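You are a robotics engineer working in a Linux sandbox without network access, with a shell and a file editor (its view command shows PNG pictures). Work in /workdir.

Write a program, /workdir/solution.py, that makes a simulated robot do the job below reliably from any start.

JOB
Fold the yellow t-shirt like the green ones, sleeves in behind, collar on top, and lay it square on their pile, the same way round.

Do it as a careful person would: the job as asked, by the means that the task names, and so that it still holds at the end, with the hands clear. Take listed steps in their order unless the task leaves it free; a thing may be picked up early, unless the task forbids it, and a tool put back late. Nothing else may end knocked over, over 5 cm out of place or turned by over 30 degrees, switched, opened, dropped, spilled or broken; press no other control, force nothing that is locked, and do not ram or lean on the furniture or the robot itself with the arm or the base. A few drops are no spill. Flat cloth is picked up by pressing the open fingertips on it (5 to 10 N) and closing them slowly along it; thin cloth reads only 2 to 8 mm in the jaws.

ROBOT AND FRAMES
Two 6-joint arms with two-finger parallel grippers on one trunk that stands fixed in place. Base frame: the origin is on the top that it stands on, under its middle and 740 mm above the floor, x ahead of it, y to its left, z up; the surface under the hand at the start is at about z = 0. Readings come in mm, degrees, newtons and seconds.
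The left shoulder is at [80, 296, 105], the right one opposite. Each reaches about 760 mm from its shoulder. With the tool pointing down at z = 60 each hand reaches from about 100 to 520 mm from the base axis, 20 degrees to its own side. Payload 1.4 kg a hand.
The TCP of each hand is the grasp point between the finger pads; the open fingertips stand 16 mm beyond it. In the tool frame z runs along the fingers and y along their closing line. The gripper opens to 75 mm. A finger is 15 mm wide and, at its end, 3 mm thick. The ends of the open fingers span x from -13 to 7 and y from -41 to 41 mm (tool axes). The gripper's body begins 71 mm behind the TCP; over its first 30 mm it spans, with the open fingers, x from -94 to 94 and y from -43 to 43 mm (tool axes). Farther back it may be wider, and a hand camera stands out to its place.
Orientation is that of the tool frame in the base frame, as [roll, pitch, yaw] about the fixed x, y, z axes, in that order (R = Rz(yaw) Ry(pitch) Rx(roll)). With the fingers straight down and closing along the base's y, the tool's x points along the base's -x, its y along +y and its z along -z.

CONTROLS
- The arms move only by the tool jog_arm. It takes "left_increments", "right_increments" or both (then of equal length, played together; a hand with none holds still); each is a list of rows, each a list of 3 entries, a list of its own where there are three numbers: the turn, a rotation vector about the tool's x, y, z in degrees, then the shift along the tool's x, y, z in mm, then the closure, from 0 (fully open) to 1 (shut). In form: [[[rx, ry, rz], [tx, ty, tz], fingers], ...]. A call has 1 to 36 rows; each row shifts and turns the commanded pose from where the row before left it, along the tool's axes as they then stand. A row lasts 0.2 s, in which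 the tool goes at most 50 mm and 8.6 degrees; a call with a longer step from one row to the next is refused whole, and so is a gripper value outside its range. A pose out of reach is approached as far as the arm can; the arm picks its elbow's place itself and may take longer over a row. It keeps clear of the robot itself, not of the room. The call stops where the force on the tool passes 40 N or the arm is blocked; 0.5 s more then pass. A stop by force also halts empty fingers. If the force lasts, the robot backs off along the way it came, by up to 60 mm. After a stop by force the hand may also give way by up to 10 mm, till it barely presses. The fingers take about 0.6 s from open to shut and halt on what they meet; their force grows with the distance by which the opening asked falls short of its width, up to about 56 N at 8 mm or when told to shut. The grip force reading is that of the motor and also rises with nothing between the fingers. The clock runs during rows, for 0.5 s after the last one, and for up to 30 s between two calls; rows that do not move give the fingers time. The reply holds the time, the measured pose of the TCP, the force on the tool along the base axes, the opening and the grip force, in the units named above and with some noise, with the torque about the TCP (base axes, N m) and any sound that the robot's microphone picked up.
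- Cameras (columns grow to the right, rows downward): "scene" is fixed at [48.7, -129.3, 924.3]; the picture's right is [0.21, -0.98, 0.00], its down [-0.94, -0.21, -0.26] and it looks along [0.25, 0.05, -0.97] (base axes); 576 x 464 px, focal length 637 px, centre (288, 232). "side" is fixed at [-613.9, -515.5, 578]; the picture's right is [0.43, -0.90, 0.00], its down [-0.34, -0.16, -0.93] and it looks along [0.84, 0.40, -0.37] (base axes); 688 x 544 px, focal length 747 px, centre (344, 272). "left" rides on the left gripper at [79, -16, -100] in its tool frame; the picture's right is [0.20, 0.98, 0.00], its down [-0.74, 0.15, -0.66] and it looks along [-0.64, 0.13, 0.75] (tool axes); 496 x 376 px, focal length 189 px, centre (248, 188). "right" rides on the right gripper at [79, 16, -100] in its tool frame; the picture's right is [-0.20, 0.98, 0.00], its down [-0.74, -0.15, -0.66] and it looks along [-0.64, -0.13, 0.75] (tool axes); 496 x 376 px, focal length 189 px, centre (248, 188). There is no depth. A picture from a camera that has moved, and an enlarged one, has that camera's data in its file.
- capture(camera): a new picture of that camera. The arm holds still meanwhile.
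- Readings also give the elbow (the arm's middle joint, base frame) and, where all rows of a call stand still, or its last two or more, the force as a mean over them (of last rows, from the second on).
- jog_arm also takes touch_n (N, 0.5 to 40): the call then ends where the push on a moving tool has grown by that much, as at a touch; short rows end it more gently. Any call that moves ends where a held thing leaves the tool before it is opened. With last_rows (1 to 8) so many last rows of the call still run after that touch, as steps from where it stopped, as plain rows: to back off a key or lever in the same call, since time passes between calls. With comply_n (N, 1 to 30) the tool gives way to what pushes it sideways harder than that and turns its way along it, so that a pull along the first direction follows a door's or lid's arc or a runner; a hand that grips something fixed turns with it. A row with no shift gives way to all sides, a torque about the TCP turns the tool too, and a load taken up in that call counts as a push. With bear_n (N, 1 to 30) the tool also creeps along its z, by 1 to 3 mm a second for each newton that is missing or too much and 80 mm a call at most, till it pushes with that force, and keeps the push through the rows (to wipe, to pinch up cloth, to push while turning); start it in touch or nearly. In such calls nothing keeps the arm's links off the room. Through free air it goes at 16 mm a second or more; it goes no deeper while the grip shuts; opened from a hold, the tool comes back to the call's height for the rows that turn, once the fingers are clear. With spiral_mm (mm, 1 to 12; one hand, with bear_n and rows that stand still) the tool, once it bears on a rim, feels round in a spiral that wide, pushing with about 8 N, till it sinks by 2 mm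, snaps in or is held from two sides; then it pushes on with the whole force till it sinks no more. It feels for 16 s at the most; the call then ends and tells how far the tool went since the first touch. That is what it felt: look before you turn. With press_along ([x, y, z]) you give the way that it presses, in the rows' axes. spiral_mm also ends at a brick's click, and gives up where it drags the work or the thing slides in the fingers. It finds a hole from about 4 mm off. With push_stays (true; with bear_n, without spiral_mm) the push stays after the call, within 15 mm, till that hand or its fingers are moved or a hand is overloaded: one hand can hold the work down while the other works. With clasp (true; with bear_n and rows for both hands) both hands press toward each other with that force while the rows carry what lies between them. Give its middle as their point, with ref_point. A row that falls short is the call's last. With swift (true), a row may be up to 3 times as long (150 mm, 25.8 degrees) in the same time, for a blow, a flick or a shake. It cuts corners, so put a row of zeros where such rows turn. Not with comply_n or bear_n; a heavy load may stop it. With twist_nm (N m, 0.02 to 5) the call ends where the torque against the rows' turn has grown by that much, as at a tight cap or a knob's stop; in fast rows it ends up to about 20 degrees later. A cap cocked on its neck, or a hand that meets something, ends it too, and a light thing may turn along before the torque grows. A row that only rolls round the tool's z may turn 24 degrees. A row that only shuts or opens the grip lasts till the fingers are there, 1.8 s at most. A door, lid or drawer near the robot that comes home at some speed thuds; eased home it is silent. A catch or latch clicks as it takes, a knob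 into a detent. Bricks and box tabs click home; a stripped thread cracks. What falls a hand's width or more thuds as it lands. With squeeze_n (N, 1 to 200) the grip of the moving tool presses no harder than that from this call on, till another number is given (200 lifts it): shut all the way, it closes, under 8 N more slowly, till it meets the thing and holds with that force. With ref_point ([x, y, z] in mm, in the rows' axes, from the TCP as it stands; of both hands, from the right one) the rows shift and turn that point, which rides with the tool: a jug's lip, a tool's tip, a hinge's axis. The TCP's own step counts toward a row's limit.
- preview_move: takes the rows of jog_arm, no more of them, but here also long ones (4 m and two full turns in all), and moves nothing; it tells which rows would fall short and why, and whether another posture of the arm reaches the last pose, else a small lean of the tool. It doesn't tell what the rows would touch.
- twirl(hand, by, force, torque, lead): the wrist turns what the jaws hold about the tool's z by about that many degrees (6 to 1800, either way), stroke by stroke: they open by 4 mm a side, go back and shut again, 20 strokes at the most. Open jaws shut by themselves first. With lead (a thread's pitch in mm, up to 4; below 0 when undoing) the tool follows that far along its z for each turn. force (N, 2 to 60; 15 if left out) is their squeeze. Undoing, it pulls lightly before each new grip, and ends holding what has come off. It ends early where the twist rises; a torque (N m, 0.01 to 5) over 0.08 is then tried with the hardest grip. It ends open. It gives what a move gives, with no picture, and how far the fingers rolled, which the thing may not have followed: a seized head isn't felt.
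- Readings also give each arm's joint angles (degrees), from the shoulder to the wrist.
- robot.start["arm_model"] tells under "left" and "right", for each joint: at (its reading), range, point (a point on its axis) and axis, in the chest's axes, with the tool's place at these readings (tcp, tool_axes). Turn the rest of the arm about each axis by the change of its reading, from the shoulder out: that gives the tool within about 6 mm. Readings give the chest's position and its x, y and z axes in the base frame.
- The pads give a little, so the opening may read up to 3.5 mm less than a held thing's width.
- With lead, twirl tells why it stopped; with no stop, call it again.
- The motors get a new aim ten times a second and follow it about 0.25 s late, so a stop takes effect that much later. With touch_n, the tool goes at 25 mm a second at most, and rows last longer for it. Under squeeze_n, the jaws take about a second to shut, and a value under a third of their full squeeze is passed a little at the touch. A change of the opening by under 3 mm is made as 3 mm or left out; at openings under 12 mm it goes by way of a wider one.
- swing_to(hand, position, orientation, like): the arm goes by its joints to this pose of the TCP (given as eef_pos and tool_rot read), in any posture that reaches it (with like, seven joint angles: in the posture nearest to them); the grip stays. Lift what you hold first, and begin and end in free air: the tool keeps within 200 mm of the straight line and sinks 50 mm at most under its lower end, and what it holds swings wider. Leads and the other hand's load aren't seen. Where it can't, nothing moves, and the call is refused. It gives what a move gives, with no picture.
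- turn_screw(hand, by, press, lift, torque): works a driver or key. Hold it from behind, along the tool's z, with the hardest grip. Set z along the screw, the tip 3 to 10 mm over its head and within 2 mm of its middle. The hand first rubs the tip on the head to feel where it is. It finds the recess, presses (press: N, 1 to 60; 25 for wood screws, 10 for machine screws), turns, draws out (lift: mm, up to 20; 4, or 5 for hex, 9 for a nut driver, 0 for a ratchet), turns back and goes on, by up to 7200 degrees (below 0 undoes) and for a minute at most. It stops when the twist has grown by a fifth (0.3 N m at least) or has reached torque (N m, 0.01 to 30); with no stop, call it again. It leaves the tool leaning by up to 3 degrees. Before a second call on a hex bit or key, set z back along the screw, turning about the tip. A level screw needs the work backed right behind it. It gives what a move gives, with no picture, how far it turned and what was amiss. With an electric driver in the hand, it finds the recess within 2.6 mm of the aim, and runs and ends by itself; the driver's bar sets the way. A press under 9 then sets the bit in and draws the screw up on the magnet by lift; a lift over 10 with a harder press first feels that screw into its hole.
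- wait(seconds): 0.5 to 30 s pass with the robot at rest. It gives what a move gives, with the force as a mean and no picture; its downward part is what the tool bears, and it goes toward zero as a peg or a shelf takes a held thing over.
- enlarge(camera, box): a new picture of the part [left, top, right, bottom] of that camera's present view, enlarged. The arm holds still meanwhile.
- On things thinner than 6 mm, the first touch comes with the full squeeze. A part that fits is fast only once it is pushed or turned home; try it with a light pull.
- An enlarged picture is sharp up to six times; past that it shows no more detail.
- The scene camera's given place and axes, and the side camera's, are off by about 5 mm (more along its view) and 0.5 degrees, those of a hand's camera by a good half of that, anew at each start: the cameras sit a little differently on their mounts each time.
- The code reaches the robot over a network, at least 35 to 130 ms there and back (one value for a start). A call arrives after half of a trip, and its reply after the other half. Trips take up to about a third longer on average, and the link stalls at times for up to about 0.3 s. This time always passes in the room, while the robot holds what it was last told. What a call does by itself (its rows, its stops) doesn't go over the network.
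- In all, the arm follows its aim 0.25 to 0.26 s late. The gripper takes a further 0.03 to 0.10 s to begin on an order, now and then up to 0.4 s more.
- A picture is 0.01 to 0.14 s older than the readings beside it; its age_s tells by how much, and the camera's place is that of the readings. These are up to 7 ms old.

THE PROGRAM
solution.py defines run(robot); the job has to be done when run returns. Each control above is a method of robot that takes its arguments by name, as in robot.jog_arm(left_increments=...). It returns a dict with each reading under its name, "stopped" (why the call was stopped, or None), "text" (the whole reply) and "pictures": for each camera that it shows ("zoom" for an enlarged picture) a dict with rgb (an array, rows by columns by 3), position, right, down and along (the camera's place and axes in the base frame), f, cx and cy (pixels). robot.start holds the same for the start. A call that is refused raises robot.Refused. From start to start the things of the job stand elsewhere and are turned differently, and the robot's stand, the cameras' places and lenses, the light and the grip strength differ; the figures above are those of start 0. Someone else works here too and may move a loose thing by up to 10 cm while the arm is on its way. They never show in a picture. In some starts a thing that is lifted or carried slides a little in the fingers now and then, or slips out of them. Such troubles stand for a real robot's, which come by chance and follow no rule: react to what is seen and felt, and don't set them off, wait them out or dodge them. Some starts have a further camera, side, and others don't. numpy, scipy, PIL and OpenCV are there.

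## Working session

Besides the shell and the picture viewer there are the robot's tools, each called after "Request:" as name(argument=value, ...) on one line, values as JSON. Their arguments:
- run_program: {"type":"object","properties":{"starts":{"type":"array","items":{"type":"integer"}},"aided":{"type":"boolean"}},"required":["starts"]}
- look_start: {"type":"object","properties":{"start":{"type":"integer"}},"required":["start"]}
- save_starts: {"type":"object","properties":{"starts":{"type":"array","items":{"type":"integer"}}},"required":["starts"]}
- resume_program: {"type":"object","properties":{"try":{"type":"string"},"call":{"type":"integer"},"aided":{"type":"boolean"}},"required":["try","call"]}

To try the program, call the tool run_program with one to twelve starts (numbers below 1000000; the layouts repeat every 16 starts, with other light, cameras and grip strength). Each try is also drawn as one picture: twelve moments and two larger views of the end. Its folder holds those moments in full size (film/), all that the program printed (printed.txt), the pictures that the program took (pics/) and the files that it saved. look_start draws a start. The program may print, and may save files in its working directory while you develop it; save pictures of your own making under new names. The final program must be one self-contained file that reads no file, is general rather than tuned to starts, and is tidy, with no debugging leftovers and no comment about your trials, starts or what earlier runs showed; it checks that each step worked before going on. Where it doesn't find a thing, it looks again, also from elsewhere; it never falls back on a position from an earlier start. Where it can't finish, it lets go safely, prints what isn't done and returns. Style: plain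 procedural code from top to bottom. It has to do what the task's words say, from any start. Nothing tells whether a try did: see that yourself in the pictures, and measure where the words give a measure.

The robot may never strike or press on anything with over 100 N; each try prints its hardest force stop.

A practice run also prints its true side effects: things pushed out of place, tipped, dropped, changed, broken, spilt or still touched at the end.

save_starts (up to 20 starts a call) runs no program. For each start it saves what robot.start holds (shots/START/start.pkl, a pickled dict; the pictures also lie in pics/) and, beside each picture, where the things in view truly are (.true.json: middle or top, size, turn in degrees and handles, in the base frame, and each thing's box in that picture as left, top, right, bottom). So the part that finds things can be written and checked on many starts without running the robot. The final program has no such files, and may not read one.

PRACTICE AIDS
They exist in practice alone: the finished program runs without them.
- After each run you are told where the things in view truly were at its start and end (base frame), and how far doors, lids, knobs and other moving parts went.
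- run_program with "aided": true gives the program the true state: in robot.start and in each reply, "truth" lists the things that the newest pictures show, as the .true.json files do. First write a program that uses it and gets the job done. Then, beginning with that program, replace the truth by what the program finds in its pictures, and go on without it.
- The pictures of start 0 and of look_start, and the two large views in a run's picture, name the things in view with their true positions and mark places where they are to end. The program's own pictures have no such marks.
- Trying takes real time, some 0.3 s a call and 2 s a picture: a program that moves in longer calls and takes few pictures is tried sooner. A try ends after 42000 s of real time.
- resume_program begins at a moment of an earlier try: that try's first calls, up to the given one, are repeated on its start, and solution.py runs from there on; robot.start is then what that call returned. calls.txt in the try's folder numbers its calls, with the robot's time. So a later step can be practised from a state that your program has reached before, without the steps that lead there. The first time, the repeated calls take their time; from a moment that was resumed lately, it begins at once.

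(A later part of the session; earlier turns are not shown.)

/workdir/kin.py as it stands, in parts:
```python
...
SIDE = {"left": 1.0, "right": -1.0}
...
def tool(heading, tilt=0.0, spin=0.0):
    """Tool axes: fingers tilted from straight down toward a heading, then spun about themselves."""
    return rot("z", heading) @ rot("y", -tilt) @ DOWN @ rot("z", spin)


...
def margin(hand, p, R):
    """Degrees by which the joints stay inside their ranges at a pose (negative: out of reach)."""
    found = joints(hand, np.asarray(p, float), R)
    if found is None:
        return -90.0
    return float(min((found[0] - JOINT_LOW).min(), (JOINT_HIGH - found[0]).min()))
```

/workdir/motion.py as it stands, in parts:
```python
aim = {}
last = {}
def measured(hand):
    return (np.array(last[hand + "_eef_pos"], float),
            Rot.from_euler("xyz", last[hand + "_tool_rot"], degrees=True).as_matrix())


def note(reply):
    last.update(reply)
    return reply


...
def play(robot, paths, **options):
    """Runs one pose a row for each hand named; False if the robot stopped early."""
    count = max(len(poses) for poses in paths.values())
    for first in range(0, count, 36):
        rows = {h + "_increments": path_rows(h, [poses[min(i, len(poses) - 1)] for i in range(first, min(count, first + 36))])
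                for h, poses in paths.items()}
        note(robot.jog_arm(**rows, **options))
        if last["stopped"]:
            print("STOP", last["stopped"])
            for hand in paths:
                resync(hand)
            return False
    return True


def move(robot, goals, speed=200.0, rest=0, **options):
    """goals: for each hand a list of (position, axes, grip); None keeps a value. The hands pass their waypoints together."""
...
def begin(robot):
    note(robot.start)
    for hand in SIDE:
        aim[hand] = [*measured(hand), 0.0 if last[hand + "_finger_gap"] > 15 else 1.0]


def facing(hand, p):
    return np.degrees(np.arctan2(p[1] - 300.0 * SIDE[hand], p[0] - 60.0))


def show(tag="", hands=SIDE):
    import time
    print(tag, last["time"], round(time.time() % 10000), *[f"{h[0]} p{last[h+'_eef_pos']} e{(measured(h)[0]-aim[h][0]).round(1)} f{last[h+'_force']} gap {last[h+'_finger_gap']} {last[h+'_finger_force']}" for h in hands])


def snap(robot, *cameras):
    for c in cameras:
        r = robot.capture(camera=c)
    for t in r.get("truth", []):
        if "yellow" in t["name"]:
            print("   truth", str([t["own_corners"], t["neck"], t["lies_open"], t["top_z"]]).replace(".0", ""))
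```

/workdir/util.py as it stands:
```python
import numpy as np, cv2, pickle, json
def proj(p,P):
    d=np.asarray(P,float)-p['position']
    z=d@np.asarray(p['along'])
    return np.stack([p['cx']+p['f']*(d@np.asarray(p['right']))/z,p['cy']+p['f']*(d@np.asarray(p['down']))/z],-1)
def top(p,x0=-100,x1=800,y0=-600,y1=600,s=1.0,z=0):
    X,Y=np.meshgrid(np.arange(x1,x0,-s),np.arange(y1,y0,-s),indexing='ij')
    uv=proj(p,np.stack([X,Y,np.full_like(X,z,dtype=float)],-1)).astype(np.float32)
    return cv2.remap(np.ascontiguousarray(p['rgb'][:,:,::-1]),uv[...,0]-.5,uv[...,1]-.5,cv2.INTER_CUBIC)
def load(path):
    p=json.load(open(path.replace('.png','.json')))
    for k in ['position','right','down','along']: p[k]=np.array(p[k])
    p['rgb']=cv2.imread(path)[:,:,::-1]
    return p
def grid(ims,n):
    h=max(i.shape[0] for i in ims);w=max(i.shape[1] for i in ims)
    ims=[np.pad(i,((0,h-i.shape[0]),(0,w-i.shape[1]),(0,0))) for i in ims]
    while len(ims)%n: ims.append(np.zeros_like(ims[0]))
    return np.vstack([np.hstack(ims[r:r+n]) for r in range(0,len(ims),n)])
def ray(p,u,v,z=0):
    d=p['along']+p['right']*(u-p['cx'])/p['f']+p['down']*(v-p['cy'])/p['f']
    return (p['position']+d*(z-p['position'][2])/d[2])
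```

```bash
cd /workdir; python3 - <<'E'
s=open('motion.py').read()
s=s.replace('''        note(robot.jog_arm(**rows, **options))
        if last["stopped"]:
            print("STOP", last["stopped"])''','''        reply = note(robot.jog_arm(**rows, **options))
        short = [(k, v) for k, v in reply.items() if "out of reach" in k]
        if reply["stopped"] or short:
            log("STOP", reply["stopped"], short)''')
s=s.replace('print(','log(')
s+='''

def log(*a):
    with open("log.txt", "a") as f:
        print(*a, file=f)


def variant(robot):
    xs = [48.7, 202.2, 242.8, 240.8, 129.1, 303.3, 253.1, 129.3, 326.4, 157.0, 297.2, 32.1, 67.5, 212.6, 200.0, 256.5]
    return int(np.argmin(np.abs(np.array(xs) - robot.start["pictures"]["scene"]["position"][0])))
'''
open('motion.py','w').write(s)
E
cat > exp.py <<'E'
def run(robot):
    begin(robot)
    Z=lambda z:np.array([0,0,z])
    move(robot,{'left':[([200,280,150],tool(0,5),0)],'right':[([300,-330,170],tool(0,10),0)]})
    for hand,P,tilt,spin in [('left',[200,130,0],0,0),('left',[380,100,0],0,90),('left',[500,0,0],25,0),('right',[420,-30,0],5,90),('right',[500,50,0],30,0)]:
        P=np.array(P,float); R=tool(facing(hand,P),tilt,spin)
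        if hand=='right' and aim['left'][0][0]>300: move(robot,{'left':[([200,280,150],tool(0,5),0)]})
        move(robot,{hand:[(P+Z(130),tool(facing(hand,P),tilt+15,spin),0.5),(P+Z(50),R,0.5)]},rest=1); show('above',[hand])
        for z in [25,15,5,-5,-15,-25]:
            move(robot,{hand:[(P+Z(z),None,None)]},speed=100,rest=1); show(f' z{z}',[hand])
        move(robot,{hand:[(P+Z(0),None,1)]},speed=100,rest=1); show(f' shut',[hand]); log(last[hand+'_tool_rot'],Rot.from_matrix(R.T@measured(hand)[1]).as_rotvec(degrees=True).round(1))
        snap(robot,'scene',hand)
        move(robot,{hand:[(P+Z(130),tool(facing(hand,P),tilt+15,spin),0.5)]},rest=1); show('up',[hand])
E
cat kin.py motion.py exp.py > solution.py
```

```text
(no output)
```

Request:
run_program(starts=[5,7])

```text
start 5: the program ran to its end; ended at 66 s after 57 calls; force stops 1, the hardest at 42 N; side effects: none; picture: runs/005_start5/film.png
truly, at the start (base frame, mm): yellow stamped t-shirt middle [228.0, -173.0, 30.0], its own corners (two of the hem, then the upper outer ends) [[195.0, -189.0, 2.0], [161.0, -141.0, 2.0], [174.0, -181.0, 23.0], [252.0, -148.0, 2.0]], the middle of its top edge [207.0, -104.0, 2.0], 21% lying open; folded green t-shirt middle [474.0, -321.0, 31.0], turned -73.0 degrees; folded green t-shirt middle [477.0, -312.0, 10.0], turned -76.0 degrees
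truly, at the end (base frame, mm): yellow stamped t-shirt middle [228.0, -173.0, 30.0], its own corners (two of the hem, then the upper outer ends) [[195.0, -189.0, 2.0], [161.0, -141.0, 2.0], [174.0, -181.0, 23.0], [252.0, -148.0, 2.0]], the middle of its top edge [207.0, -104.0, 2.0], 21% lying open; folded green t-shirt middle [477.0, -312.0, 10.0], turned -76.0 degrees; folded green t-shirt middle [474.0, -321.0, 31.0], turned -73.0 degrees

start 7: the program ran to its end; ended at 68 s after 57 calls; force stops 0; side effects: none; picture: runs/005_start7/film.png
truly, at the start (base frame, mm): yellow stamped t-shirt middle [228.0, -173.0, 30.0], its own corners (two of the hem, then the upper outer ends) [[195.0, -189.0, 2.0], [161.0, -141.0, 2.0], [174.0, -181.0, 23.0], [252.0, -148.0, 2.0]], the middle of its top edge [207.0, -104.0, 2.0], 21% lying open; folded green t-shirt middle [406.0, -432.0, 31.0], turned -29.0 degrees; folded green t-shirt middle [404.0, -417.0, 10.0], turned -31.0 degrees
truly, at the end (base frame, mm): yellow stamped t-shirt middle [228.0, -173.0, 30.0], its own corners (two of the hem, then the upper outer ends) [[195.0, -189.0, 2.0], [161.0, -141.0, 2.0], [174.0, -181.0, 23.0], [252.0, -148.0, 2.0]], the middle of its top edge [207.0, -104.0, 2.0], 21% lying open
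```

```bash
cd /workdir; cat runs/005_start5/log.txt | cut -d' ' -f1,2,5-14;  grep -E "z5 |z-15" runs/005_start7/log.txt | cut -d' ' -f1,2,5-16
```

```text
above 4.2 p[197.5, 129.0, 56.7] e[-2.5 -1.   6.7] f[0.8, -0.1,
 z25 l p[198.4, 127.6, 32.9] e[-1.6 -2.4  7.9] f[1.4, -0.4,
 z15 l p[199.0, 127.4, 23.0] e[-1.  -2.6  8. ]
 z5 l p[198.4, 127.8, 17.3] e[-1.6 -2.2 12.3] f[-1.0, 0.2, 10.9]
 z-5 l p[198.5, 127.8, 17.0] e[-1.5 -2.2 22. ] f[0.3, -1.4,
 z-15 l p[198.0, 129.2, 16.1] e[-2.  -0.8 31.1] f[0.0, -1.6,
 z-25 l p[197.1, 130.2, 13.4] e[-2.9  0.2 38.4] f[0.8, -3.8,
STOP stopped 2 (left hand): the force on the tool passed its
 shut l p[200.9, 126.9, 17.2] e[0. 0. 0.] f[0.7, -0.6, 4.1]
[-179.7, 1.2, 0.3 -1.2 -0.8]
up 13.0 p[199.3, 128.6, 119.1] e[ -0.7  -1.4 -10.9] f[1.0, 0.8,
above 16.0 p[375.2, 105.3, 43.1] e[-4.8  5.3 -6.9] f[-7.3, 4.6, -2.6]
 z25 l p[377.9, 102.8, 30.3] e[-2.1  2.8  5.3] f[-0.1,
 z15 l p[378.5, 102.4, 19.9] e[-1.5  2.4  4.9] f[0.4,
 z5 l p[378.2, 102.5, 16.1] e[-1.8  2.5 11.1] f[-0.1, -3.3,
 z-5 l p[378.1, 102.5, 15.8] e[-1.9  2.5 20.8] f[3.6, -5.2,
 z-15 l p[378.2, 102.3, 15.5] e[-1.8  2.3 30.5] f[1.9, -4.4,
 z-25 l p[378.0, 102.4, 15.2] e[-2.   2.4 40.2] f[-0.9,
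 shut l p[365.7, 110.3, 15.4] e[-14.3  10.3  15.4] f[-5.1,
[-177.4, -1.5, 2.6  1.5 -0.5]
up 25.2 p[378.6, 100.6, 109.1] e[ -1.4   0.6 -20.9] f[1.1,
above 28.7 p[497.7, -2.4, 43.2] e[-2.3 -2.4 -6.8] f[-11.7, 8.1, -4.1] gap
 z25 l p[495.1, -0.4, 28.7] e[-4.9 -0.4  3.7] f[2.4, -1.9,
 z15 l p[495.4, -0.6, 20.6] e[-4.6 -0.6  5.6] f[2.1, -1.9,
 z5 l p[496.7, -1.8, 14.5] e[-3.3 -1.8  9.5] f[0.2, -1.2,
 z-5 l p[497.2, -2.1, 13.7] e[-2.8 -2.1 18.7] f[6.1, -4.9, 10.9]
 z-15 l p[497.0, -2.1, 13.3] e[-3.  -2.1 28.3] f[5.4, -3.9,
 z-25 l p[497.1, -2.0, 12.9] e[-2.9 -2.  37.9] f[1.8, -1.9,
 shut l p[499.4, -5.9, 13.2] e[-0.6 -5.9 13.2] f[-13.7, 8.5, 1.5]
[-179.6, 26.8, 0.8 -1.8  0.9]
up 38.1 p[500.2, -0.5, 113.9] e[  0.2  -0.5 -16.1] f[8.9,
above 43.9 p[421.0, -29.4, 52.4] e[1.  0.6 2.4] f[-7.0, -6.5, -2.8]
 z25 r p[420.1, -29.2, 39.6] e[ 0.1  0.8 14.6] f[0.4,
 z15 r p[419.9, -28.8, 28.4] e[-0.1  1.2 13.4] f[-0.3, -2.0,
 z5 r p[420.5, -27.0, 20.4] e[ 0.5  3.  15.4]
 z-5 r p[420.8, -26.7, 18.2] e[ 0.8  3.3 23.2] f[5.3,
 z-15 r p[420.8, -26.6, 17.7] e[ 0.8  3.4 32.7] f[6.5,
 z-25 r p[420.7, -26.5, 17.5] e[ 0.7  3.5 42.5] f[5.2,
 shut r p[406.7, -37.3, 16.3] e[-13.3  -7.3  16.3] f[-11.1,
[177.5, -1.3, 2.5  1.3 -0.1]
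up 53.1 p[422.8, -28.3, 114.0] e[  2.8   1.7 -16.
above 56.7 p[505.8, 48.5, 52.8] e[ 5.8 -1.5  2.8] f[-11.3, -9.8,
 z25 r p[503.2, 47.0, 36.8] e[ 3.2 -3.  11.8] f[2.2,
 z15 r p[503.3, 47.5, 27.9] e[ 3.3 -2.5 12.9] f[2.0, 0.7,
 z5 r p[503.8, 48.3, 21.3] e[ 3.8 -1.7 16.3] f[1.6, -0.4,
 z-5 r p[504.1, 48.9, 20.1] e[ 4.1 -1.1 25.1] f[8.3, 4.5,
 z-15 r p[504.1, 48.7, 19.6] e[ 4.1 -1.3 34.6] f[5.8, 3.4,
 z-25 r p[503.8, 48.9, 19.1] e[ 3.8 -1.1 44.1] f[1.4, 0.5,
 shut r p[507.3, 50.5, 20.0] e[ 7.3  0.5 20. ]
[-180.0, 32.3, 0.8 -2.3  1.3]
up 66.3 p[502.4, 50.5, 119.1] e[  2.4   0.5 -10.9]
 z5 l p[198.3, 125.3, 18.5] e[-1.7 -4.7 13.5] f[1.1, -1.2, 11.9] gap 37.2
 z-15 l p[197.4, 126.5, 16.6] e[-2.6 -3.5 31.6] f[-1.2, -1.7, 27.6] gap 37.2
 z5 l p[380.4, 97.9, 19.2] e[ 0.4 -2.1 14.2] f[-0.8, -2.4, 6.8] gap
 z-15 l p[380.3, 97.9, 18.4] e[ 0.3 -2.1 33.4] f[1.5, -5.0, 18.3] gap
 z5 l p[495.9, -7.0, 22.6] e[-4.1 -7.  17.6] f[-0.3, -0.2, 4.0] gap
 z-15 l p[497.1, -8.2, 20.2] e[-2.9 -8.2 35.2] f[4.5, -3.9, 14.9] gap 37.2
 z5 r p[421.0, -28.8, 19.2] e[ 1.   1.2 14.2] f[1.2, 0.0,
 z-15 r p[420.7, -28.8, 18.7] e[ 0.7  1.2 33.7] f[5.2, 2.4, 15.6]
 z5 r p[502.4, 46.6, 22.2] e[ 2.4 -3.4 17.2] f[1.5, 1.0, 4.8] gap
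 z-15 r p[503.3, 47.8, 20.5] e[ 3.3 -2.2 35.5] f[6.0, 3.3, 13.6] gap
```

```bash
cd /workdir; cat >> motion.py <<'E'


def up(z):
    return np.array([0.0, 0.0, z])


def easy(hand, p, spin=0.0, least=0.0):
    """The most upright tool pose, leaning away from the arm's base, that reaches p."""
    p = np.asarray(p, float)
    poses = [tool(facing(hand, p), tilt, spin) for tilt in np.arange(least, 121.0, 3.0)]
    margins = [margin(hand, p, R) for R in poses]
    return poses[next((i for i, m in enumerate(margins) if m >= 3), int(np.argmax(margins)))]


def via(hand, points, spin=0.0, grip=None, least=0.0):
    return [(np.array(p, float), easy(hand, p, spin, least), grip) for p in points]


def truth(robot, cam="scene"):
    r = robot.capture(camera=cam)
    t = [t for t in r["truth"] if "yellow" in t["name"]][0]
    log("   truth", str([t["own_corners"], t["neck"], t["lies_open"], t["top_z"]]).replace(".0", ""))
    return np.array(t["own_corners"] + [t["neck"]])
E
cat > exp.py <<'E'
def run(robot):
    begin(robot)
    v=variant(robot)
    P=np.array([168,-182,0.]); h=facing('right',P)
    move(robot,{'right':[(P+up(130),tool(h),0.4),(P+up(60),None,None),(P+up(30),None,None)],'left':[([220,230,130],tool(-20),0)]},speed=240)
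    move(robot,{'right':[(None,None,1)]}); show('shut',['right'])
    move(robot,{'right':via('right',[P+up(110),[215,-130,220],[260,-60,380],[300,-20,580]]),'left':[([160,200,140],tool(-50,30),0)]},speed=240,rest=4); show('up',['right'])
    T=truth(robot,'left'); snap(robot,'side')
    S=T[3] if v%3 else T[0]
    R=tool(facing('left',S),55)
    move(robot,{'left':[(S+up(18)-80*R[:,2],R,0),(S+up(18)+10*R[:,2],R,0)]},speed=150)
    snap(robot,'left')
    move(robot,{'left':[(None,None,1)]}); show('shut2',['left'])
    def both(L,Rr,spins):
        return {'left':[(np.array(p,float),easy('left',p,s),None) for p,s in zip(L,spins)],'right':[(np.array(p,float),easy('right',p,-s),None) for p,s in zip(Rr,spins)]}
    move(robot,both([[300,130,300],[300,210,480]],[[300,-130,520],[300,-230,480]],[40,80]),speed=240,rest=2); show('wide')
    truth(robot); snap(robot,'side')
    k=v//3
    if k==0:
        move(robot,both([[500,150,450],[400,190,250],[290,210,110],[190,220,40]],[[400,-280,450],[330,-245,250],[260,-230,110],[190,-220,40]],[80]*4),speed=240)
    elif k==1:
        move(robot,both([[170,215,450],[280,200,260],[400,170,120],[520,130,40]],[[170,-225,450],[260,-240,260],[350,-265,150],[440,-300,110]],[80]*4),speed=240)
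    else:
        xs={2:[(220,470),(180,460),(180,460),(260,450),(370,430),(400,340),(340,230),(270,130),(220,70),(190,40)],
            3:[(220,470),(180,460),(180,460),(290,450),(400,440),(400,430),(330,310),(260,190),(210,90),(190,40)]}[k]
        play(robot,{h:[(np.array([x,s*220-10,z]),tool(facing(h,[x,s*220-10])*.5,np.interp(z,[40,470],[10,85]),s*80),1) for x,z in xs] for h,s in SIDE.items()},swift=True)
    show('laid')
    move(robot,{h:[(None,None,0.5),(aim[h][0]+up(80),None,None)] for h in SIDE})
    move(robot,{'left':via('left',[[150,430,150]],40),'right':via('right',[[170,-500,150]],-40)},speed=240)
    truth(robot); snap(robot,'side')
E
cat kin.py motion.py exp.py > solution.py
```

```text
(no output)
```

Request:
run_program(starts=[0,1,2,3,4,5,6,7,8,9,10,11], aided=true)

```text
start 0: the program ran to its end; ended at 32 s after 16 calls; force stops 0; side effects: none; picture: runs/006_start0/film.png
truly, at the start (base frame, mm): yellow stamped t-shirt middle [228.0, -173.0, 30.0], its own corners (two of the hem, then the upper outer ends) [[195.0, -189.0, 2.0], [161.0, -141.0, 2.0], [174.0, -181.0, 23.0], [252.0, -148.0, 2.0]], the middle of its top edge [207.0, -104.0, 2.0], 21% lying open; folded green t-shirt middle [449.0, -400.0, 31.0], turned -61.0 degrees; folded green t-shirt middle [455.0, -392.0, 10.0], turned -63.0 degrees
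truly, at the end (base frame, mm): yellow stamped t-shirt middle [227.0, 18.0, 12.0], its own corners (two of the hem, then the upper outer ends) [[361.0, 142.0, 4.0], [378.0, -54.0, 1.0], [191.0, -220.0, 9.0], [174.0, 205.0, 9.0]], the middle of its top edge [213.0, -2.0, 2.0], 57% lying open; folded green t-shirt middle [449.0, -400.0, 31.0], turned -61.0 degrees; folded green t-shirt middle [455.0, -392.0, 10.0], turned -63.0 degrees

start 1: the program ran to its end; ended at 27 s after 16 calls; force stops 0; side effects: none; picture: runs/006_start1/film.png
truly, at the start (base frame, mm): yellow stamped t-shirt middle [228.0, -173.0, 30.0], its own corners (two of the hem, then the upper outer ends) [[195.0, -189.0, 2.0], [161.0, -141.0, 2.0], [174.0, -181.0, 23.0], [252.0, -148.0, 2.0]], the middle of its top edge [207.0, -104.0, 2.0], 21% lying open; folded green t-shirt middle [397.0, -492.0, 31.0], turned -24.0 degrees; folded green t-shirt middle [397.0, -480.0, 10.0], turned -27.0 degrees
truly, at the end (base frame, mm): yellow stamped t-shirt middle [214.0, 29.0, 11.0], its own corners (two of the hem, then the upper outer ends) [[355.0, 137.0, 2.0], [321.0, -71.0, 2.0], [192.0, -205.0, 4.0], [140.0, 242.0, 1.0]], the middle of its top edge [164.0, 10.0, 2.0], 59% lying open; folded green t-shirt middle [397.0, -492.0, 31.0], turned -24.0 degrees; folded green t-shirt middle [397.0, -480.0, 10.0], turned -27.0 degrees

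start 2: the program ran to its end; ended at 25 s after 16 calls; force stops 0; side effects: none; picture: runs/006_start2/film.png
truly, at the start (base frame, mm): yellow stamped t-shirt middle [228.0, -173.0, 30.0], its own corners (two of the hem, then the upper outer ends) [[195.0, -189.0, 2.0], [161.0, -141.0, 2.0], [174.0, -181.0, 23.0], [252.0, -148.0, 2.0]], the middle of its top edge [207.0, -104.0, 2.0], 21% lying open; folded green t-shirt middle [500.0, -366.0, 31.0], turned -57.0 degrees; folded green t-shirt middle [508.0, -360.0, 10.0], turned -60.0 degrees
truly, at the end (base frame, mm): yellow stamped t-shirt middle [311.0, -21.0, 29.0], its own corners (two of the hem, then the upper outer ends) [[323.0, -78.0, 1.0], [289.0, -108.0, 1.0], [246.0, -89.0, 11.0], [370.0, 144.0, 13.0]], the middle of its top edge [247.0, -43.0, 1.0], 23% lying open; folded green t-shirt middle [500.0, -366.0, 31.0], turned -57.0 degrees

start 3: the program ran to its end; ended at 22 s after 16 calls; force stops 0; side effects: none; picture: runs/006_start3/film.png
truly, at the start (base frame, mm): yellow stamped t-shirt middle [228.0, -173.0, 30.0], its own corners (two of the hem, then the upper outer ends) [[195.0, -189.0, 2.0], [161.0, -141.0, 2.0], [174.0, -181.0, 23.0], [252.0, -148.0, 2.0]], the middle of its top edge [207.0, -104.0, 2.0], 21% lying open; folded green t-shirt middle [450.0, -426.0, 31.0], turned -71.0 degrees; folded green t-shirt middle [453.0, -417.0, 10.0], turned -73.0 degrees
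truly, at the end (base frame, mm): yellow stamped t-shirt middle [185.0, 32.0, 15.0], its own corners (two of the hem, then the upper outer ends) [[77.0, 149.0, 2.0], [221.0, -40.0, 1.0], [243.0, -185.0, 3.0], [134.0, 204.0, 19.0]], the middle of its top edge [101.0, -9.0, 2.0], 37% lying open

start 4: the program ran to its end; ended at 20 s after 16 calls; force stops 0; side effects: none; picture: runs/006_start4/film.png
truly, at the start (base frame, mm): yellow stamped t-shirt middle [228.0, -173.0, 30.0], its own corners (two of the hem, then the upper outer ends) [[195.0, -189.0, 2.0], [161.0, -141.0, 2.0], [174.0, -181.0, 23.0], [252.0, -148.0, 2.0]], the middle of its top edge [207.0, -104.0, 2.0], 21% lying open; folded green t-shirt middle [472.0, -367.0, 31.0], turned -62.0 degrees; folded green t-shirt middle [478.0, -359.0, 10.0], turned -64.0 degrees
truly, at the end (base frame, mm): yellow stamped t-shirt middle [156.0, 73.0, 19.0], its own corners (two of the hem, then the upper outer ends) [[249.0, 176.0, 2.0], [204.0, 10.0, 5.0], [202.0, -143.0, 4.0], [183.0, 194.0, 60.0]], the middle of its top edge [69.0, 48.0, 2.0], 33% lying open

start 5: the program ran to its end; ended at 20 s after 16 calls; force stops 0; side effects: none; picture: runs/006_start5/film.png
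truly, at the start (base frame, mm): yellow stamped t-shirt middle [228.0, -173.0, 30.0], its own corners (two of the hem, then the upper outer ends) [[195.0, -189.0, 2.0], [161.0, -141.0, 2.0], [174.0, -181.0, 23.0], [252.0, -148.0, 2.0]], the middle of its top edge [207.0, -104.0, 2.0], 21% lying open; folded green t-shirt middle [474.0, -321.0, 31.0], turned -73.0 degrees; folded green t-shirt middle [477.0, -312.0, 10.0], turned -76.0 degrees
truly, at the end (base frame, mm): yellow stamped t-shirt middle [202.0, -6.0, 16.0], its own corners (two of the hem, then the upper outer ends) [[179.0, 61.0, 2.0], [117.0, -43.0, 2.0], [194.0, -150.0, 3.0], [210.0, 182.0, 17.0]], the middle of its top edge [111.0, 46.0, 3.0], 33% lying open

start 6: the program ran to its end; ended at 22 s after 16 calls; force stops 0; side effects: fair tee is still touched; picture: runs/006_start6/film.png
truly, at the start (base frame, mm): yellow stamped t-shirt middle [228.0, -173.0, 30.0], its own corners (two of the hem, then the upper outer ends) [[195.0, -189.0, 2.0], [161.0, -141.0, 2.0], [174.0, -181.0, 23.0], [252.0, -148.0, 2.0]], the middle of its top edge [207.0, -104.0, 2.0], 21% lying open; folded green t-shirt middle [525.0, -378.0, 31.0], turned -11.0 degrees; folded green t-shirt middle [524.0, -370.0, 10.0], turned -14.0 degrees
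truly, at the end (base frame, mm): yellow stamped t-shirt middle [160.0, 28.0, 21.0], its own corners (two of the hem, then the upper outer ends) [[85.0, 197.0, 6.0], [140.0, -15.0, 2.0], [211.0, -171.0, 2.0], [170.0, 174.0, 29.0]], the middle of its top edge [75.0, -7.0, 2.0], 29% lying open

start 7: the program ran to its end; ended at 29 s after 16 calls; force stops 0; side effects: none; picture: runs/006_start7/film.png
truly, at the start (base frame, mm): yellow stamped t-shirt middle [228.0, -173.0, 30.0], its own corners (two of the hem, then the upper outer ends) [[195.0, -189.0, 2.0], [161.0, -141.0, 2.0], [174.0, -181.0, 23.0], [252.0, -148.0, 2.0]], the middle of its top edge [207.0, -104.0, 2.0], 21% lying open; folded green t-shirt middle [406.0, -432.0, 31.0], turned -29.0 degrees; folded green t-shirt middle [404.0, -417.0, 10.0], turned -31.0 degrees
truly, at the end (base frame, mm): yellow stamped t-shirt middle [220.0, -28.0, 14.0], its own corners (two of the hem, then the upper outer ends) [[221.0, 84.0, 2.0], [261.0, -123.0, 2.0], [231.0, -245.0, 11.0], [242.0, 180.0, 8.0]], the middle of its top edge [141.0, -44.0, 2.0], 36% lying open

start 8: the program ran to its end; ended at 25 s after 16 calls; force stops 0; side effects: none; picture: runs/006_start8/film.png
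truly, at the start (base frame, mm): yellow stamped t-shirt middle [228.0, -173.0, 30.0], its own corners (two of the hem, then the upper outer ends) [[195.0, -189.0, 2.0], [161.0, -141.0, 2.0], [174.0, -181.0, 23.0], [252.0, -148.0, 2.0]], the middle of its top edge [207.0, -104.0, 2.0], 21% lying open; folded green t-shirt middle [475.0, -325.0, 31.0], turned -52.0 degrees; folded green t-shirt middle [485.0, -320.0, 10.0], turned -54.0 degrees
truly, at the end (base frame, mm): yellow stamped t-shirt middle [149.0, 39.0, 18.0], its own corners (two of the hem, then the upper outer ends) [[228.0, 100.0, 2.0], [243.0, -54.0, 2.0], [90.0, -76.0, 1.0], [117.0, 211.0, 22.0]], the middle of its top edge [112.0, 20.0, 42.0], 28% lying open

start 9: the program ran to its end; ended at 26 s after 16 calls; force stops 0; side effects: none; picture: runs/006_start9/film.png
truly, at the start (base frame, mm): yellow stamped t-shirt middle [228.0, -173.0, 30.0], its own corners (two of the hem, then the upper outer ends) [[195.0, -189.0, 2.0], [161.0, -141.0, 2.0], [174.0, -181.0, 23.0], [252.0, -148.0, 2.0]], the middle of its top edge [207.0, -104.0, 2.0], 21% lying open; folded green t-shirt middle [524.0, -372.0, 31.0], turned -68.0 degrees; folded green t-shirt middle [528.0, -362.0, 10.0], turned -71.0 degrees
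truly, at the end (base frame, mm): yellow stamped t-shirt middle [153.0, 54.0, 17.0], its own corners (two of the hem, then the upper outer ends) [[245.0, 178.0, 2.0], [200.0, 70.0, 2.0], [198.0, -146.0, 5.0], [85.0, 151.0, 9.0]], the middle of its top edge [68.0, -8.0, 5.0], 36% lying open

start 10: the program ran to its end; ended at 28 s after 16 calls; force stops 0; side effects: none; picture: runs/006_start10/film.png
truly, at the start (base frame, mm): yellow stamped t-shirt middle [228.0, -173.0, 30.0], its own corners (two of the hem, then the upper outer ends) [[195.0, -189.0, 2.0], [161.0, -141.0, 2.0], [174.0, -181.0, 23.0], [252.0, -148.0, 2.0]], the middle of its top edge [207.0, -104.0, 2.0], 21% lying open; folded green t-shirt middle [470.0, -387.0, 31.0], turned -26.0 degrees; folded green t-shirt middle [469.0, -374.0, 10.0], turned -28.0 degrees
truly, at the end (base frame, mm): yellow stamped t-shirt middle [190.0, -16.0, 14.0], its own corners (two of the hem, then the upper outer ends) [[177.0, 138.0, 2.0], [234.0, -93.0, 2.0], [227.0, -226.0, 15.0], [185.0, 178.0, 9.0]], the middle of its top edge [99.0, -46.0, 2.0], 38% lying open

start 11: the program ran to its end; ended at 24 s after 16 calls; force stops 0; side effects: none; picture: runs/006_start11/film.png
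truly, at the start (base frame, mm): yellow stamped t-shirt middle [228.0, -173.0, 30.0], its own corners (two of the hem, then the upper outer ends) [[195.0, -189.0, 2.0], [161.0, -141.0, 2.0], [174.0, -181.0, 23.0], [252.0, -148.0, 2.0]], the middle of its top edge [207.0, -104.0, 2.0], 21% lying open; folded green t-shirt middle [469.0, -441.0, 31.0], turned -32.0 degrees; folded green t-shirt middle [468.0, -425.0, 10.0], turned -35.0 degrees
truly, at the end (base frame, mm): yellow stamped t-shirt middle [143.0, 63.0, 23.0], its own corners (two of the hem, then the upper outer ends) [[166.0, 138.0, 1.0], [121.0, 55.0, 1.0], [170.0, -113.0, 1.0], [125.0, 166.0, 33.0]], the middle of its top edge [61.0, 5.0, 17.0], 24% lying open
```

```bash
cd /workdir; cat > bv.py <<'E'
import sys,glob,re
from util import *
# bv.py batch cam index(es) cols scale [top] [starts]
b=sys.argv[1]
if b=='-': b=sorted(glob.glob('runs/*'))[-1].split('/')[1][:3]
runs=sorted(glob.glob(f'runs/{b}_*'),key=lambda r:int(re.search(r'start(\d+)',r).group(1)))
cam=sys.argv[2]; idx=[int(i) for i in sys.argv[3].split(',')]; n=int(sys.argv[4]); s=float(sys.argv[5])
if len(sys.argv)>7: runs=[r for r in runs if re.search(r'start(\d+)',r).group(1) in sys.argv[7].split(',')]
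ims=[]
for r in runs:
    fs=[f for f in sorted(glob.glob(r+f'/pics/*_{cam}.png')) if '/000_' not in f]
    for i in idx:
        try: f=fs[i]
        except IndexError: ims.append(np.zeros((10,10,3),np.uint8)); continue
        if len(sys.argv)>6 and sys.argv[6]=='top': im=top(load(f),20,720,-380,380,1/s)
        else:
            im=cv2.imread(f); k=s*464/im.shape[0]; im=cv2.resize(im,None,fx=k,fy=k,interpolation=cv2.INTER_AREA)
        cv2.putText(im,r.split('start')[1]+' '+f.split('/')[-1][:3],(3,14),0,0.5,(0,0,255),1); ims.append(im)
cv2.imwrite('v/a.png',grid(ims,n))
E
python3 bv.py - scene -1 4 0.5 top; for i in 0 1 4 7; do cut -c1-170 runs/006_start$i/log.txt; done; grep -h -E "STOP|REACH" runs/006*/log.txt | cut -c1-200
```

```text
shut 8.0 592 r p[167.5, -181.6, 37.4] e[-0.5  0.4  7.4] f[0.1, -0.3, 3.3] gap 3.5 12.4
up 13.1 723 r p[298.0, -20.0, 568.3] e[ -2.    0.  -11.7] f[-1.8, -2.2, -8.4] gap 3.5 12.0
   truth [[[348, -59, 116], [321, -68, 263], [316, -9, 572], [270, 31, 124]], [271, -62, 362], 0.11, 588]
   truth [[[351, -55, 116], [322, -69, 263], [316, -9, 572], [271, 31, 124]], [269, -62, 362], 0.11, 589]
   truth [[[409, -100, 130], [367, -107, 278], [315, -10, 573], [339, -80, 133]], [263, -95, 374], 0.12, 589]
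shut2 18.4 855 l p[348.9, -59.6, 125.0] e[-4.2  5.8 -3.3] f[-4.2, 6.5, -2.6] gap 32.6 55.2
REACH right (-90.0, 2) [300. -75. 550.]
wide 21.8 951 l p[299.7, 203.8, 466.6] e[ -0.3  -6.2 -13.4] f[-2.4, -1.4, -8.0] gap 31.4 48.2 r p[297.0, -222.8, 477.5] e[-3.   7.2 -2.5] f[-0.6, 4.0, 8.0] gap 3.2 11.2
   truth [[[272, 131, 276], [282, -49, 201], [317, -208, 476], [274, 184, 460]], [220, 0, 412], 0.17, 547]
   truth [[[273, 133, 276], [286, -48, 201], [317, -208, 476], [274, 184, 460]], [224, 2, 411], 0.17, 546]
laid 26.3 1038 l p[193.9, 221.9, 42.6] e[3.9 1.9 2.6] f[3.9, -2.6, 1.2] gap 28.2 51.1 r p[191.2, -224.1, 46.7] e[ 1.2 -4.1  6.7] f[3.4, 1.1, 1.6] gap 3.2 11.1
   truth [[[361, 142, 4], [378, -54, 1], [191, -220, 9], [174, 205, 9]], [213, -2, 2], 0.57, 46]
   truth [[[361, 142, 4], [378, -54, 1], [191, -220, 9], [174, 205, 9]], [213, -2, 2], 0.57, 46]
STOP None [('right hand out of reach, approached as far as the arm can', "row 9 (row 9: the arm would meet the robot's body; short by 6.0 mm and 0.0 degrees)")]
shut 4.3 461 r p[166.8, -182.8, 39.2] e[ 4.1  3.6 -1.3] f[-1.3, -0.8, 3.5] gap 2.8 49.8
up 9.5 626 r p[292.6, -22.9, 564.7] e[ -7.4  -2.9 -15.3] f[-1.3, -3.4, -9.7] gap 2.5 49.8
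   truth [[[335, -60, 117], [272, -64, 267], [308, -9, 572], [280, 43, 124]], [246, -51, 359], 0.11, 587]
   truth [[[337, -58, 116], [274, -65, 267], [308, -9, 572], [280, 42, 124]], [246, -51, 359], 0.1, 587]
   truth [[[347, -45, 116], [281, -68, 267], [308, -9, 572], [285, 37, 125]], [250, -56, 360], 0.1, 587]
shut2 13.8 730 l p[278.2, 39.1, 140.5] e[-7.1  2.3  4.2] f[-0.5, 2.3, 4.0] gap 31.1 49.6
REACH right (-90.0, 2) [300. -75. 550.]
wide 17.2 839 l p[295.1, 203.3, 467.1] e[ -4.9  -6.7 -12.9] f[-2.3, -1.3, -5.7] gap 23.9 47.7 r p[290.6, -224.5, 476.6] e[-9.4  5.5 -3.4] f[-0.5, 2.8, 7.5] gap 2.5 49.4
   truth [[[259, 161, 229], [277, -89, 186], [308, -208, 479], [277, 209, 452]], [234, 11, 413], 0.17, 525]
   truth [[[259, 163, 230], [280, -88, 186], [308, -209, 478], [277, 210, 452]], [236, 11, 413], 0.17, 525]
laid 21.5 967 l p[184.7, 228.4, 40.9] e[-5.3  8.4  0.9] f[3.2, -2.4, 1.1] gap 23.7 46.9 r p[194.1, -219.1, 39.0] e[ 4.1  0.9 -1. ] f[4.8, 2.4, 1.6] gap 2.5 49.8
   truth [[[355, 137, 2], [321, -71, 2], [192, -205, 4], [140, 242, 1]], [164, 10, 2], 0.59, 39]
   truth [[[355, 137, 2], [321, -71, 2], [192, -205, 4], [140, 242, 1]], [164, 10, 2], 0.59, 39]
shut 4.1 523 r p[168.3, -181.3, 35.5] e[0.3 0.7 5.5] f[-0.9, -1.9, 2.8] gap 2.3 57.5
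up 9.3 659 r p[296.0, -24.1, 568.3] e[ -4.   -4.1 -11.7] f[-2.2, -1.9, -7.8] gap 2.3 58.1
   truth [[[305, -65, 133], [236, -32, 281], [292, 0, 594], [303, 46, 148]], [215, 14, 387], 0.11, 607]
   truth [[[309, -64, 133], [238, -32, 280], [292, 0, 594], [304, 49, 148]], [216, 13, 386], 0.11, 607]
   truth [[[315, -59, 133], [250, -37, 280], [292, -1, 594], [331, 39, 150]], [233, 5, 381], 0.1, 607]
shut2 13.8 775 l p[308.2, 44.0, 166.8] e[-0.5  3.9  6.5] f[-0.7, 0.9, 3.9] gap 17.2 58.1
REACH right (-90.0, 2) [300. -75. 550.]
wide 17.1 870 l p[297.8, 206.1, 468.1] e[ -2.2  -3.9 -11.9] f[-2.1, -1.8, -8.0] gap 16.6 56.7 r p[298.6, -224.3, 476.0] e[-1.4  5.7 -4. ] f[-1.6, 3.5, 8.4] gap 2.3 58.4
   truth [[[264, 122, 181], [290, -139, 173], [307, -205, 480], [290, 211, 458]], [220, 6, 435], 0.18, 519]
   truth [[[265, 124, 181], [290, -140, 173], [307, -205, 480], [290, 211, 458]], [220, 6, 434], 0.18, 519]
REACH left (-69.07115318939302, 2) [170. 215. 450.]
REACH right (-79.26256509493786, 2) [ 170. -225.  450.]
STOP None [('left hand out of reach, approached as far as the arm can', 'row 2 (row 2: joint 4 at its end (1 is at the shoulder); short by 28.0 mm and 4.0 degrees)'), ('r
laid 18.3 901 l p[241.8, 210.4, 476.1] e[0. 0. 0.] f[4.5, 1.6, 4.8] gap 16.4 56.2 r p[247.2, -214.7, 470.9] e[0. 0. 0.] f[3.4, -1.6, -3.9] gap 2.3 58.6
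REACH left (-90.0, 1) [241.8 210.4 516.1]
REACH right (-90.0, 1) [ 247.2 -214.7  510.9]
STOP None [('left hand out of reach, approached as far as the arm can', 'row 2 (row 2: joint 4 at its end (1 is at the shoulder); short by 37.0 mm and 0.0 degrees)'), ('r
REACH left (-10.225370298652749, 4) [214.51764706 277.03529412 379.27058824]
REACH right (-4.330880580578622, 2) [ 232.75294118 -272.04705882  411.63529412]
STOP None [('left hand out of reach, approached as far as the arm can', 'row 1 (row 1: joint 4 at its end (1 is at the shoulder); short by 12.0 mm and 4.0 degrees)'), ('r
   truth [[[249, 176, 2], [204, 10, 5], [202, -143, 4], [182, 194, 60]], [69, 48, 2], 0.33, 60]
   truth [[[249, 176, 2], [204, 10, 5], [202, -143, 4], [183, 194, 60]], [69, 48, 2], 0.33, 60]
STOP None [('right hand out of reach, approached as far as the arm can', "row 9 (row 9: the arm would meet the robot's body; short by 5.0 mm and 0.0 degrees)")]
shut 8.0 641 r p[168.8, -182.2, 39.5] e[ 3.6  3.6 -2.1] f[0.3, 1.2, 3.3] gap 4.0 7.3
up 13.3 767 r p[291.9, -23.1, 567.6] e[ -8.1  -3.1 -12.4] f[0.5, -4.0, -9.3] gap 4.0 6.4
   truth [[[335, -45, 104], [278, -51, 254], [309, -5, 564], [281, 43, 116]], [243, -45, 354], 0.1, 579]
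   truth [[[339, -45, 104], [280, -52, 254], [309, -5, 564], [280, 42, 116]], [244, -47, 354], 0.11, 579]
   truth [[[341, -49, 105], [278, -56, 255], [309, -5, 565], [289, 32, 115]], [242, -47, 355], 0.11, 580]
shut2 21.8 919 l p[279.8, 40.8, 132.1] e[-6.5  4.   3.8] f[-0.9, 1.5, 2.2] gap 2.8 9.4
REACH right (-90.0, 2) [300. -75. 550.]
wide 25.2 991 l p[294.7, 201.9, 466.8] e[ -5.3  -8.1 -13.2] f[-1.3, -0.6, -5.5] gap 2.8 9.2 r p[291.4, -224.1, 474.5] e[-8.6  5.9 -5.5] f[-0.9, 2.8, 7.7] gap 4.0 6.5
   truth [[[284, 128, 163], [309, -168, 155], [313, -206, 462], [305, 189, 455]], [274, -14, 354], 0.2, 478]
   truth [[[281, 129, 163], [302, -168, 155], [313, -206, 462], [305, 189, 455]], [272, -14, 354], 0.2, 478]
STOP None [('right hand out of reach, approached as far as the arm can', 'row 1 (row 1: joint 4 at its end (1 is at the shoulder); short by 12.0 mm and 2.0 degrees)')]
laid 26.5 1012 l p[218.8, 194.0, 460.4] e[0. 0. 0.] f[2.2, -0.1, 0.5] gap 2.8 8.7 r p[220.7, -213.1, 461.7] e[0. 0. 0.] f[2.5, -0.1, 0.0] gap 3.8 6.0
REACH right (-90.0, 3) [ 220.7 -213.1  541.7]
STOP None [('right hand out of reach, approached as far as the arm can', 'row 3 (row 3: joint 4 at its end (1 is at the shoulder); short by 27.0 mm and 0.0 degrees)')]
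REACH left (-67.27431540323889, 2) [203.95    243.20625 455.25625]
REACH right (-46.09440307262011, 2) [ 212.98125 -274.53125  426.7375 ]
STOP None [('left hand out of reach, approached as far as the arm can', 'row 1 (row 1: joint 4 at its end (1 is at the shoulder); short by 28.0 mm and 8.0 degrees)'), ('r
   truth [[[221, 84, 2], [261, -123, 2], [231, -245, 11], [242, 180, 8]], [141, -44, 2], 0.36, 47]
   truth [[[221, 84, 2], [261, -123, 2], [231, -245, 11], [242, 180, 8]], [141, -44, 2], 0.36, 47]
REACH right (-90.0, 2) [300. -75. 550.]
STOP None [('right hand out of reach, approached as far as the arm can', "row 9 (row 9: the arm would meet the robot's body; short by 6.0 mm and 0.0 degrees)")]
REACH right (-90.0, 2) [300. -75. 550.]
STOP None [('right hand out of reach, approached as far as the arm can', "row 9 (row 9: the arm would meet the robot's body; short by 4.0 mm and 0.0 degrees)")]
REACH right (-90.0, 2) [300. -75. 550.]
STOP None [('right hand out of reach, approached as far as the arm can', 'row 1 (row 1: joint 4 at its end (1 is at the shoulder); short by 8.0 mm and 2.0 degrees)')]
REACH left (-10.038492609796052, 2) [216.1 196.4 541.6]
REACH right (-90.0, 2) [ 220.1 -217.3  541.5]
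STOP None [('right hand out of reach, approached as far as the arm can', 'row 2 (row 2: joint 4 at its end (1 is at the shoulder); short by 20.0 mm and 0.0 degrees)')]
REACH left (-63.704420867531184, 2) [203.21875 242.39375 443.39375]
REACH right (-49.51663188212714, 1) [ 214.8875 -259.6375  439.8   ]
STOP None [('left hand out of reach, approached as far as the arm can', 'row 1 (row 1: joint 4 at its end (1 is at the shoulder); short by 26.0 mm and 8.0 degrees)'), ('right hand out of reach, approa
STOP None [('right hand out of reach, approached as far as the arm can', "row 9 (row 9: the arm would meet the robot's body; short by 6.0 mm and 0.0 degrees)")]
REACH right (-90.0, 2) [300. -75. 550.]
STOP None [('left hand out of reach, approached as far as the arm can', 'row 2 (row 2: joint 4 at its end (1 is at the shoulder); short by 40.0 mm and 4.0 degrees)'), ('right hand out of reach, approa
REACH left (-90.0, 2) [211.6 198.7 545.9]
REACH right (-17.0127153761686, 2) [ 217.7 -222.   534.6]
STOP None [('left hand out of reach, approached as far as the arm can', 'row 2 (row 2: joint 4 at its end (1 is at the shoulder); short by 20.0 mm and 0.0 degrees)')]
REACH left (-60.586355997128834, 2) [199.8875  236.3     428.28125]
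REACH right (-62.65549844395804, 1) [ 212.0875 -251.2375  457.475 ]
STOP None [('left hand out of reach, approached as far as the arm can', 'row 1 (row 1: joint 4 at its end (1 is at the shoulder); short by 25.0 mm and 7.0 degrees)'), ('right hand out of reach, approa
REACH right (-90.0, 2) [300. -75. 550.]
STOP None [('right hand out of reach, approached as far as the arm can', "row 4 (row 4: the arm can't take that pose from this posture; short by 20.0 mm and 8.0 degrees)")]
REACH right (-90.0, 0) [313.725  -91.2625 537.15  ]
STOP None [('right hand out of reach, approached as far as the arm can', "row 1 (row 1: the arm can't take that pose from this posture; short by 21.0 mm and 6.0 degrees)")]
REACH right (-90.0, 0) [305.6 -76.5 541.8]
STOP None [('right hand out of reach, approached as far as the arm can', "row 2 (row 2: the arm can't take that pose from this posture; short by 40.0 mm and 0.0 degrees)")]
REACH right (-11.05016946064488, 8) [ 216.78571429 -350.64285714  292.78571429]
STOP None [('right hand out of reach, approached as far as the arm can', 'row 7 (row 7: joint 4 at its end (1 is at the shoulder); short by 39.0 mm and 8.0 degrees)')]
REACH right (-90.0, 2) [300. -75. 550.]
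REACH left (-69.07115318939302, 2) [170. 215. 450.]
REACH right (-79.26256509493786, 2) [ 170. -225.  450.]
STOP None [('left hand out of reach, approached as far as the arm can', 'row 2 (row 2: joint 4 at its end (1 is at the shoulder); short by 24.0 mm and 3.0 degrees)'), ('right hand out of reach, approa
REACH left (-90.0, 2) [236.9        207.3        522.03333333]
REACH right (-90.0, 2) [ 246.         -220.2         524.83333333]
STOP None [('left hand out of reach, approached as far as the arm can', 'row 2 (row 2: joint 4 at its end (1 is at the shoulder); short by 23.0 mm and 0.0 degrees)'), ('right hand out of reach, approa
REACH left (-10.52555186781241, 4) [210.56875 276.48125 368.55625]
REACH right (-4.460498144835398, 2) [ 233.2125 -273.9625  409.5125]
STOP None [('left hand out of reach, approached as far as the arm can', 'row 1 (row 1: joint 4 at its end (1 is at the shoulder); short by 15.0 mm and 5.0 degrees)')]
REACH right (-90.0, 2) [300. -75. 550.]
REACH left (-69.07115318939302, 2) [170. 215. 450.]
REACH right (-79.26256509493786, 2) [ 170. -225.  450.]
STOP None [('left hand out of reach, approached as far as the arm can', 'row 2 (row 2: joint 4 at its end (1 is at the shoulder); short by 28.0 mm and 4.0 degrees)'), ('right hand out of reach, approa
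REACH left (-90.0, 1) [241.8 210.4 516.1]
REACH right (-90.0, 1) [ 247.2 -214.7  510.9]
STOP None [('left hand out of reach, approached as far as the arm can', 'row 2 (row 2: joint 4 at its end (1 is at the shoulder); short by 37.0 mm and 0.0 degrees)'), ('right hand out of reach, approa
REACH left (-10.225370298652749, 4) [214.51764706 277.03529412 379.27058824]
REACH right (-4.330880580578622, 2) [ 232.75294118 -272.04705882  411.63529412]
STOP None [('left hand out of reach, approached as far as the arm can', 'row 1 (row 1: joint 4 at its end (1 is at the shoulder); short by 12.0 mm and 4.0 degrees)'), ('right hand out of reach, approa
REACH right (-90.0, 2) [300. -75. 550.]
STOP None [('right hand out of reach, approached as far as the arm can', "row 4 (row 4: the arm can't take that pose from this posture; short by 9.0 mm and 4.0 degrees)")]
REACH left (-69.07115318939302, 7) [170. 215. 450.]
REACH right (-79.26256509493788, 7) [ 170. -225.  450.]
STOP None [('right hand out of reach, approached as far as the arm can', 'row 5 (row 5: joint 4 at its end (1 is at the shoulder); short by 7.0 mm and 2.0 degrees)')]
REACH left (-90.0, 3) [222.6 160.6 475.6]
REACH right (-90.0, 1) [ 220.5        -165.1         522.36666667]
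STOP None [('left hand out of reach, approached as far as the arm can', 'row 2 (row 2: joint 4 at its end (1 is at the shoulder); short by 19.0 mm and 0.0 degrees)'), ('right hand out of reach, approa
REACH left (-6.223168797070585, 5) [196.3125 267.9375 308.3125]
REACH right (-11.05465387629279, 8) [ 193.275 -355.45   299.8  ]
STOP None [('left hand out of reach, approached as far as the arm can', 'row 1 (row 1: joint 4 at its end (1 is at the shoulder); short by 12.0 mm and 4.0 degrees)')]
REACH right (-90.0, 2) [300. -75. 550.]
STOP None [('left hand out of reach, approached as far as the arm can', 'row 2 (row 2: joint 4 at its end (1 is at the shoulder); short by 36.0 mm and 4.0 degrees)'), ('right hand out of reach, approa
REACH left (-90.0, 2) [213.9 203.2 545.3]
REACH right (-90.0, 2) [ 221.  -222.6  546.6]
STOP None [('left hand out of reach, approached as far as the arm can', 'row 2 (row 2: joint 4 at its end (1 is at the shoulder); short by 12.0 mm and 0.0 degrees)')]
REACH left (-61.07740244267259, 2) [202.65    246.61875 429.25625]
REACH right (-55.5156696718569, 1) [ 216.2    -263.4875  462.9875]
STOP None [('left hand out of reach, approached as far as the arm can', 'row 1 (row 1: joint 4 at its end (1 is at the shoulder); short by 25.0 mm and 7.0 degrees)'), ('right hand out of reach, approa
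STOP None [('right hand out of reach, approached as far as the arm can', "row 9 (row 9: the arm would meet the robot's body; short by 5.0 mm and 0.0 degrees)")]
REACH right (-90.0, 2) [300. -75. 550.]
STOP None [('right hand out of reach, approached as far as the arm can', 'row 1 (row 1: joint 4 at its end (1 is at the shoulder); short by 12.0 mm and 2.0 degrees)')]
REACH right (-90.0, 3) [ 220.7 -213.1  541.7]
STOP None [('right hand out of reach, approached as far as the arm can', 'row 3 (row 3: joint 4 at its end (1 is at the shoulder); short by 27.0 mm and 0.0 degrees)')]
REACH left (-67.27431540323889, 2) [203.95    243.20625 455.25625]
REACH right (-46.09440307262011, 2) [ 212.98125 -274.53125  426.7375 ]
STOP None [('left hand out of reach, approached as far as the arm can', 'row 1 (row 1: joint 4 at its end (1 is at the shoulder); short by 28.0 mm and 8.0 degrees)'), ('right hand out of reach, approa
REACH right (-90.0, 2) [300. -75. 550.]
STOP None [('left hand out of reach, approached as far as the arm can', 'row 2 (row 2: joint 4 at its end (1 is at the shoulder); short by 35.0 mm and 4.0 degrees)'), ('right hand out of reach, approa
REACH left (-90.0, 3) [213.8 205.2 540.2]
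REACH right (-90.0, 3) [ 220.  -214.9  546.3]
STOP None [('left hand out of reach, approached as far as the arm can', 'row 2 (row 2: joint 4 at its end (1 is at the shoulder); short by 9.0 mm and 0.0 degrees)')]
REACH left (-58.60554578301796, 2) [203.70625 254.5     416.6625 ]
REACH right (-54.86811684838932, 1) [ 215.9375 -268.3875  451.6125]
STOP None [('left hand out of reach, approached as far as the arm can', 'row 1 (row 1: joint 4 at its end (1 is at the shoulder); short by 24.0 mm and 8.0 degrees)'), ('right hand out of reach, approa
STOP None [('right hand out of reach, approached as far as the arm can', "row 9 (row 9: the arm would meet the robot's body; short by 5.0 mm and 0.0 degrees)")]
REACH right (-90.0, 2) [300. -75. 550.]
STOP None [('right hand out of reach, approached as far as the arm can', 'row 1 (row 1: joint 4 at its end (1 is at the shoulder); short by 14.0 mm and 3.0 degrees)')]
REACH left (-16.84162854209856, 2) [213.1 185.1 538.8]
REACH right (-90.0, 2) [ 219.8 -212.7  539.6]
STOP stopped in row 3 (right hand): the arm was blocked; the commanded pose is now the measured one [('left hand out of reach, approached as far as the arm can', 'row 2 (row 2: joint 4 at its end (1 i
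REACH left (-62.24531383046289, 2) [203.1375  252.63125 426.7375 ]
REACH right (-45.29518685793377, 2) [ 212.4125  -257.55     435.43125]
STOP stopped in row 2 (right hand): the arm was blocked; the commanded pose is now the measured one [('left hand out of reach, approached as far as the arm can', 'row 1 (row 1: joint 4 at its end (1 i
```

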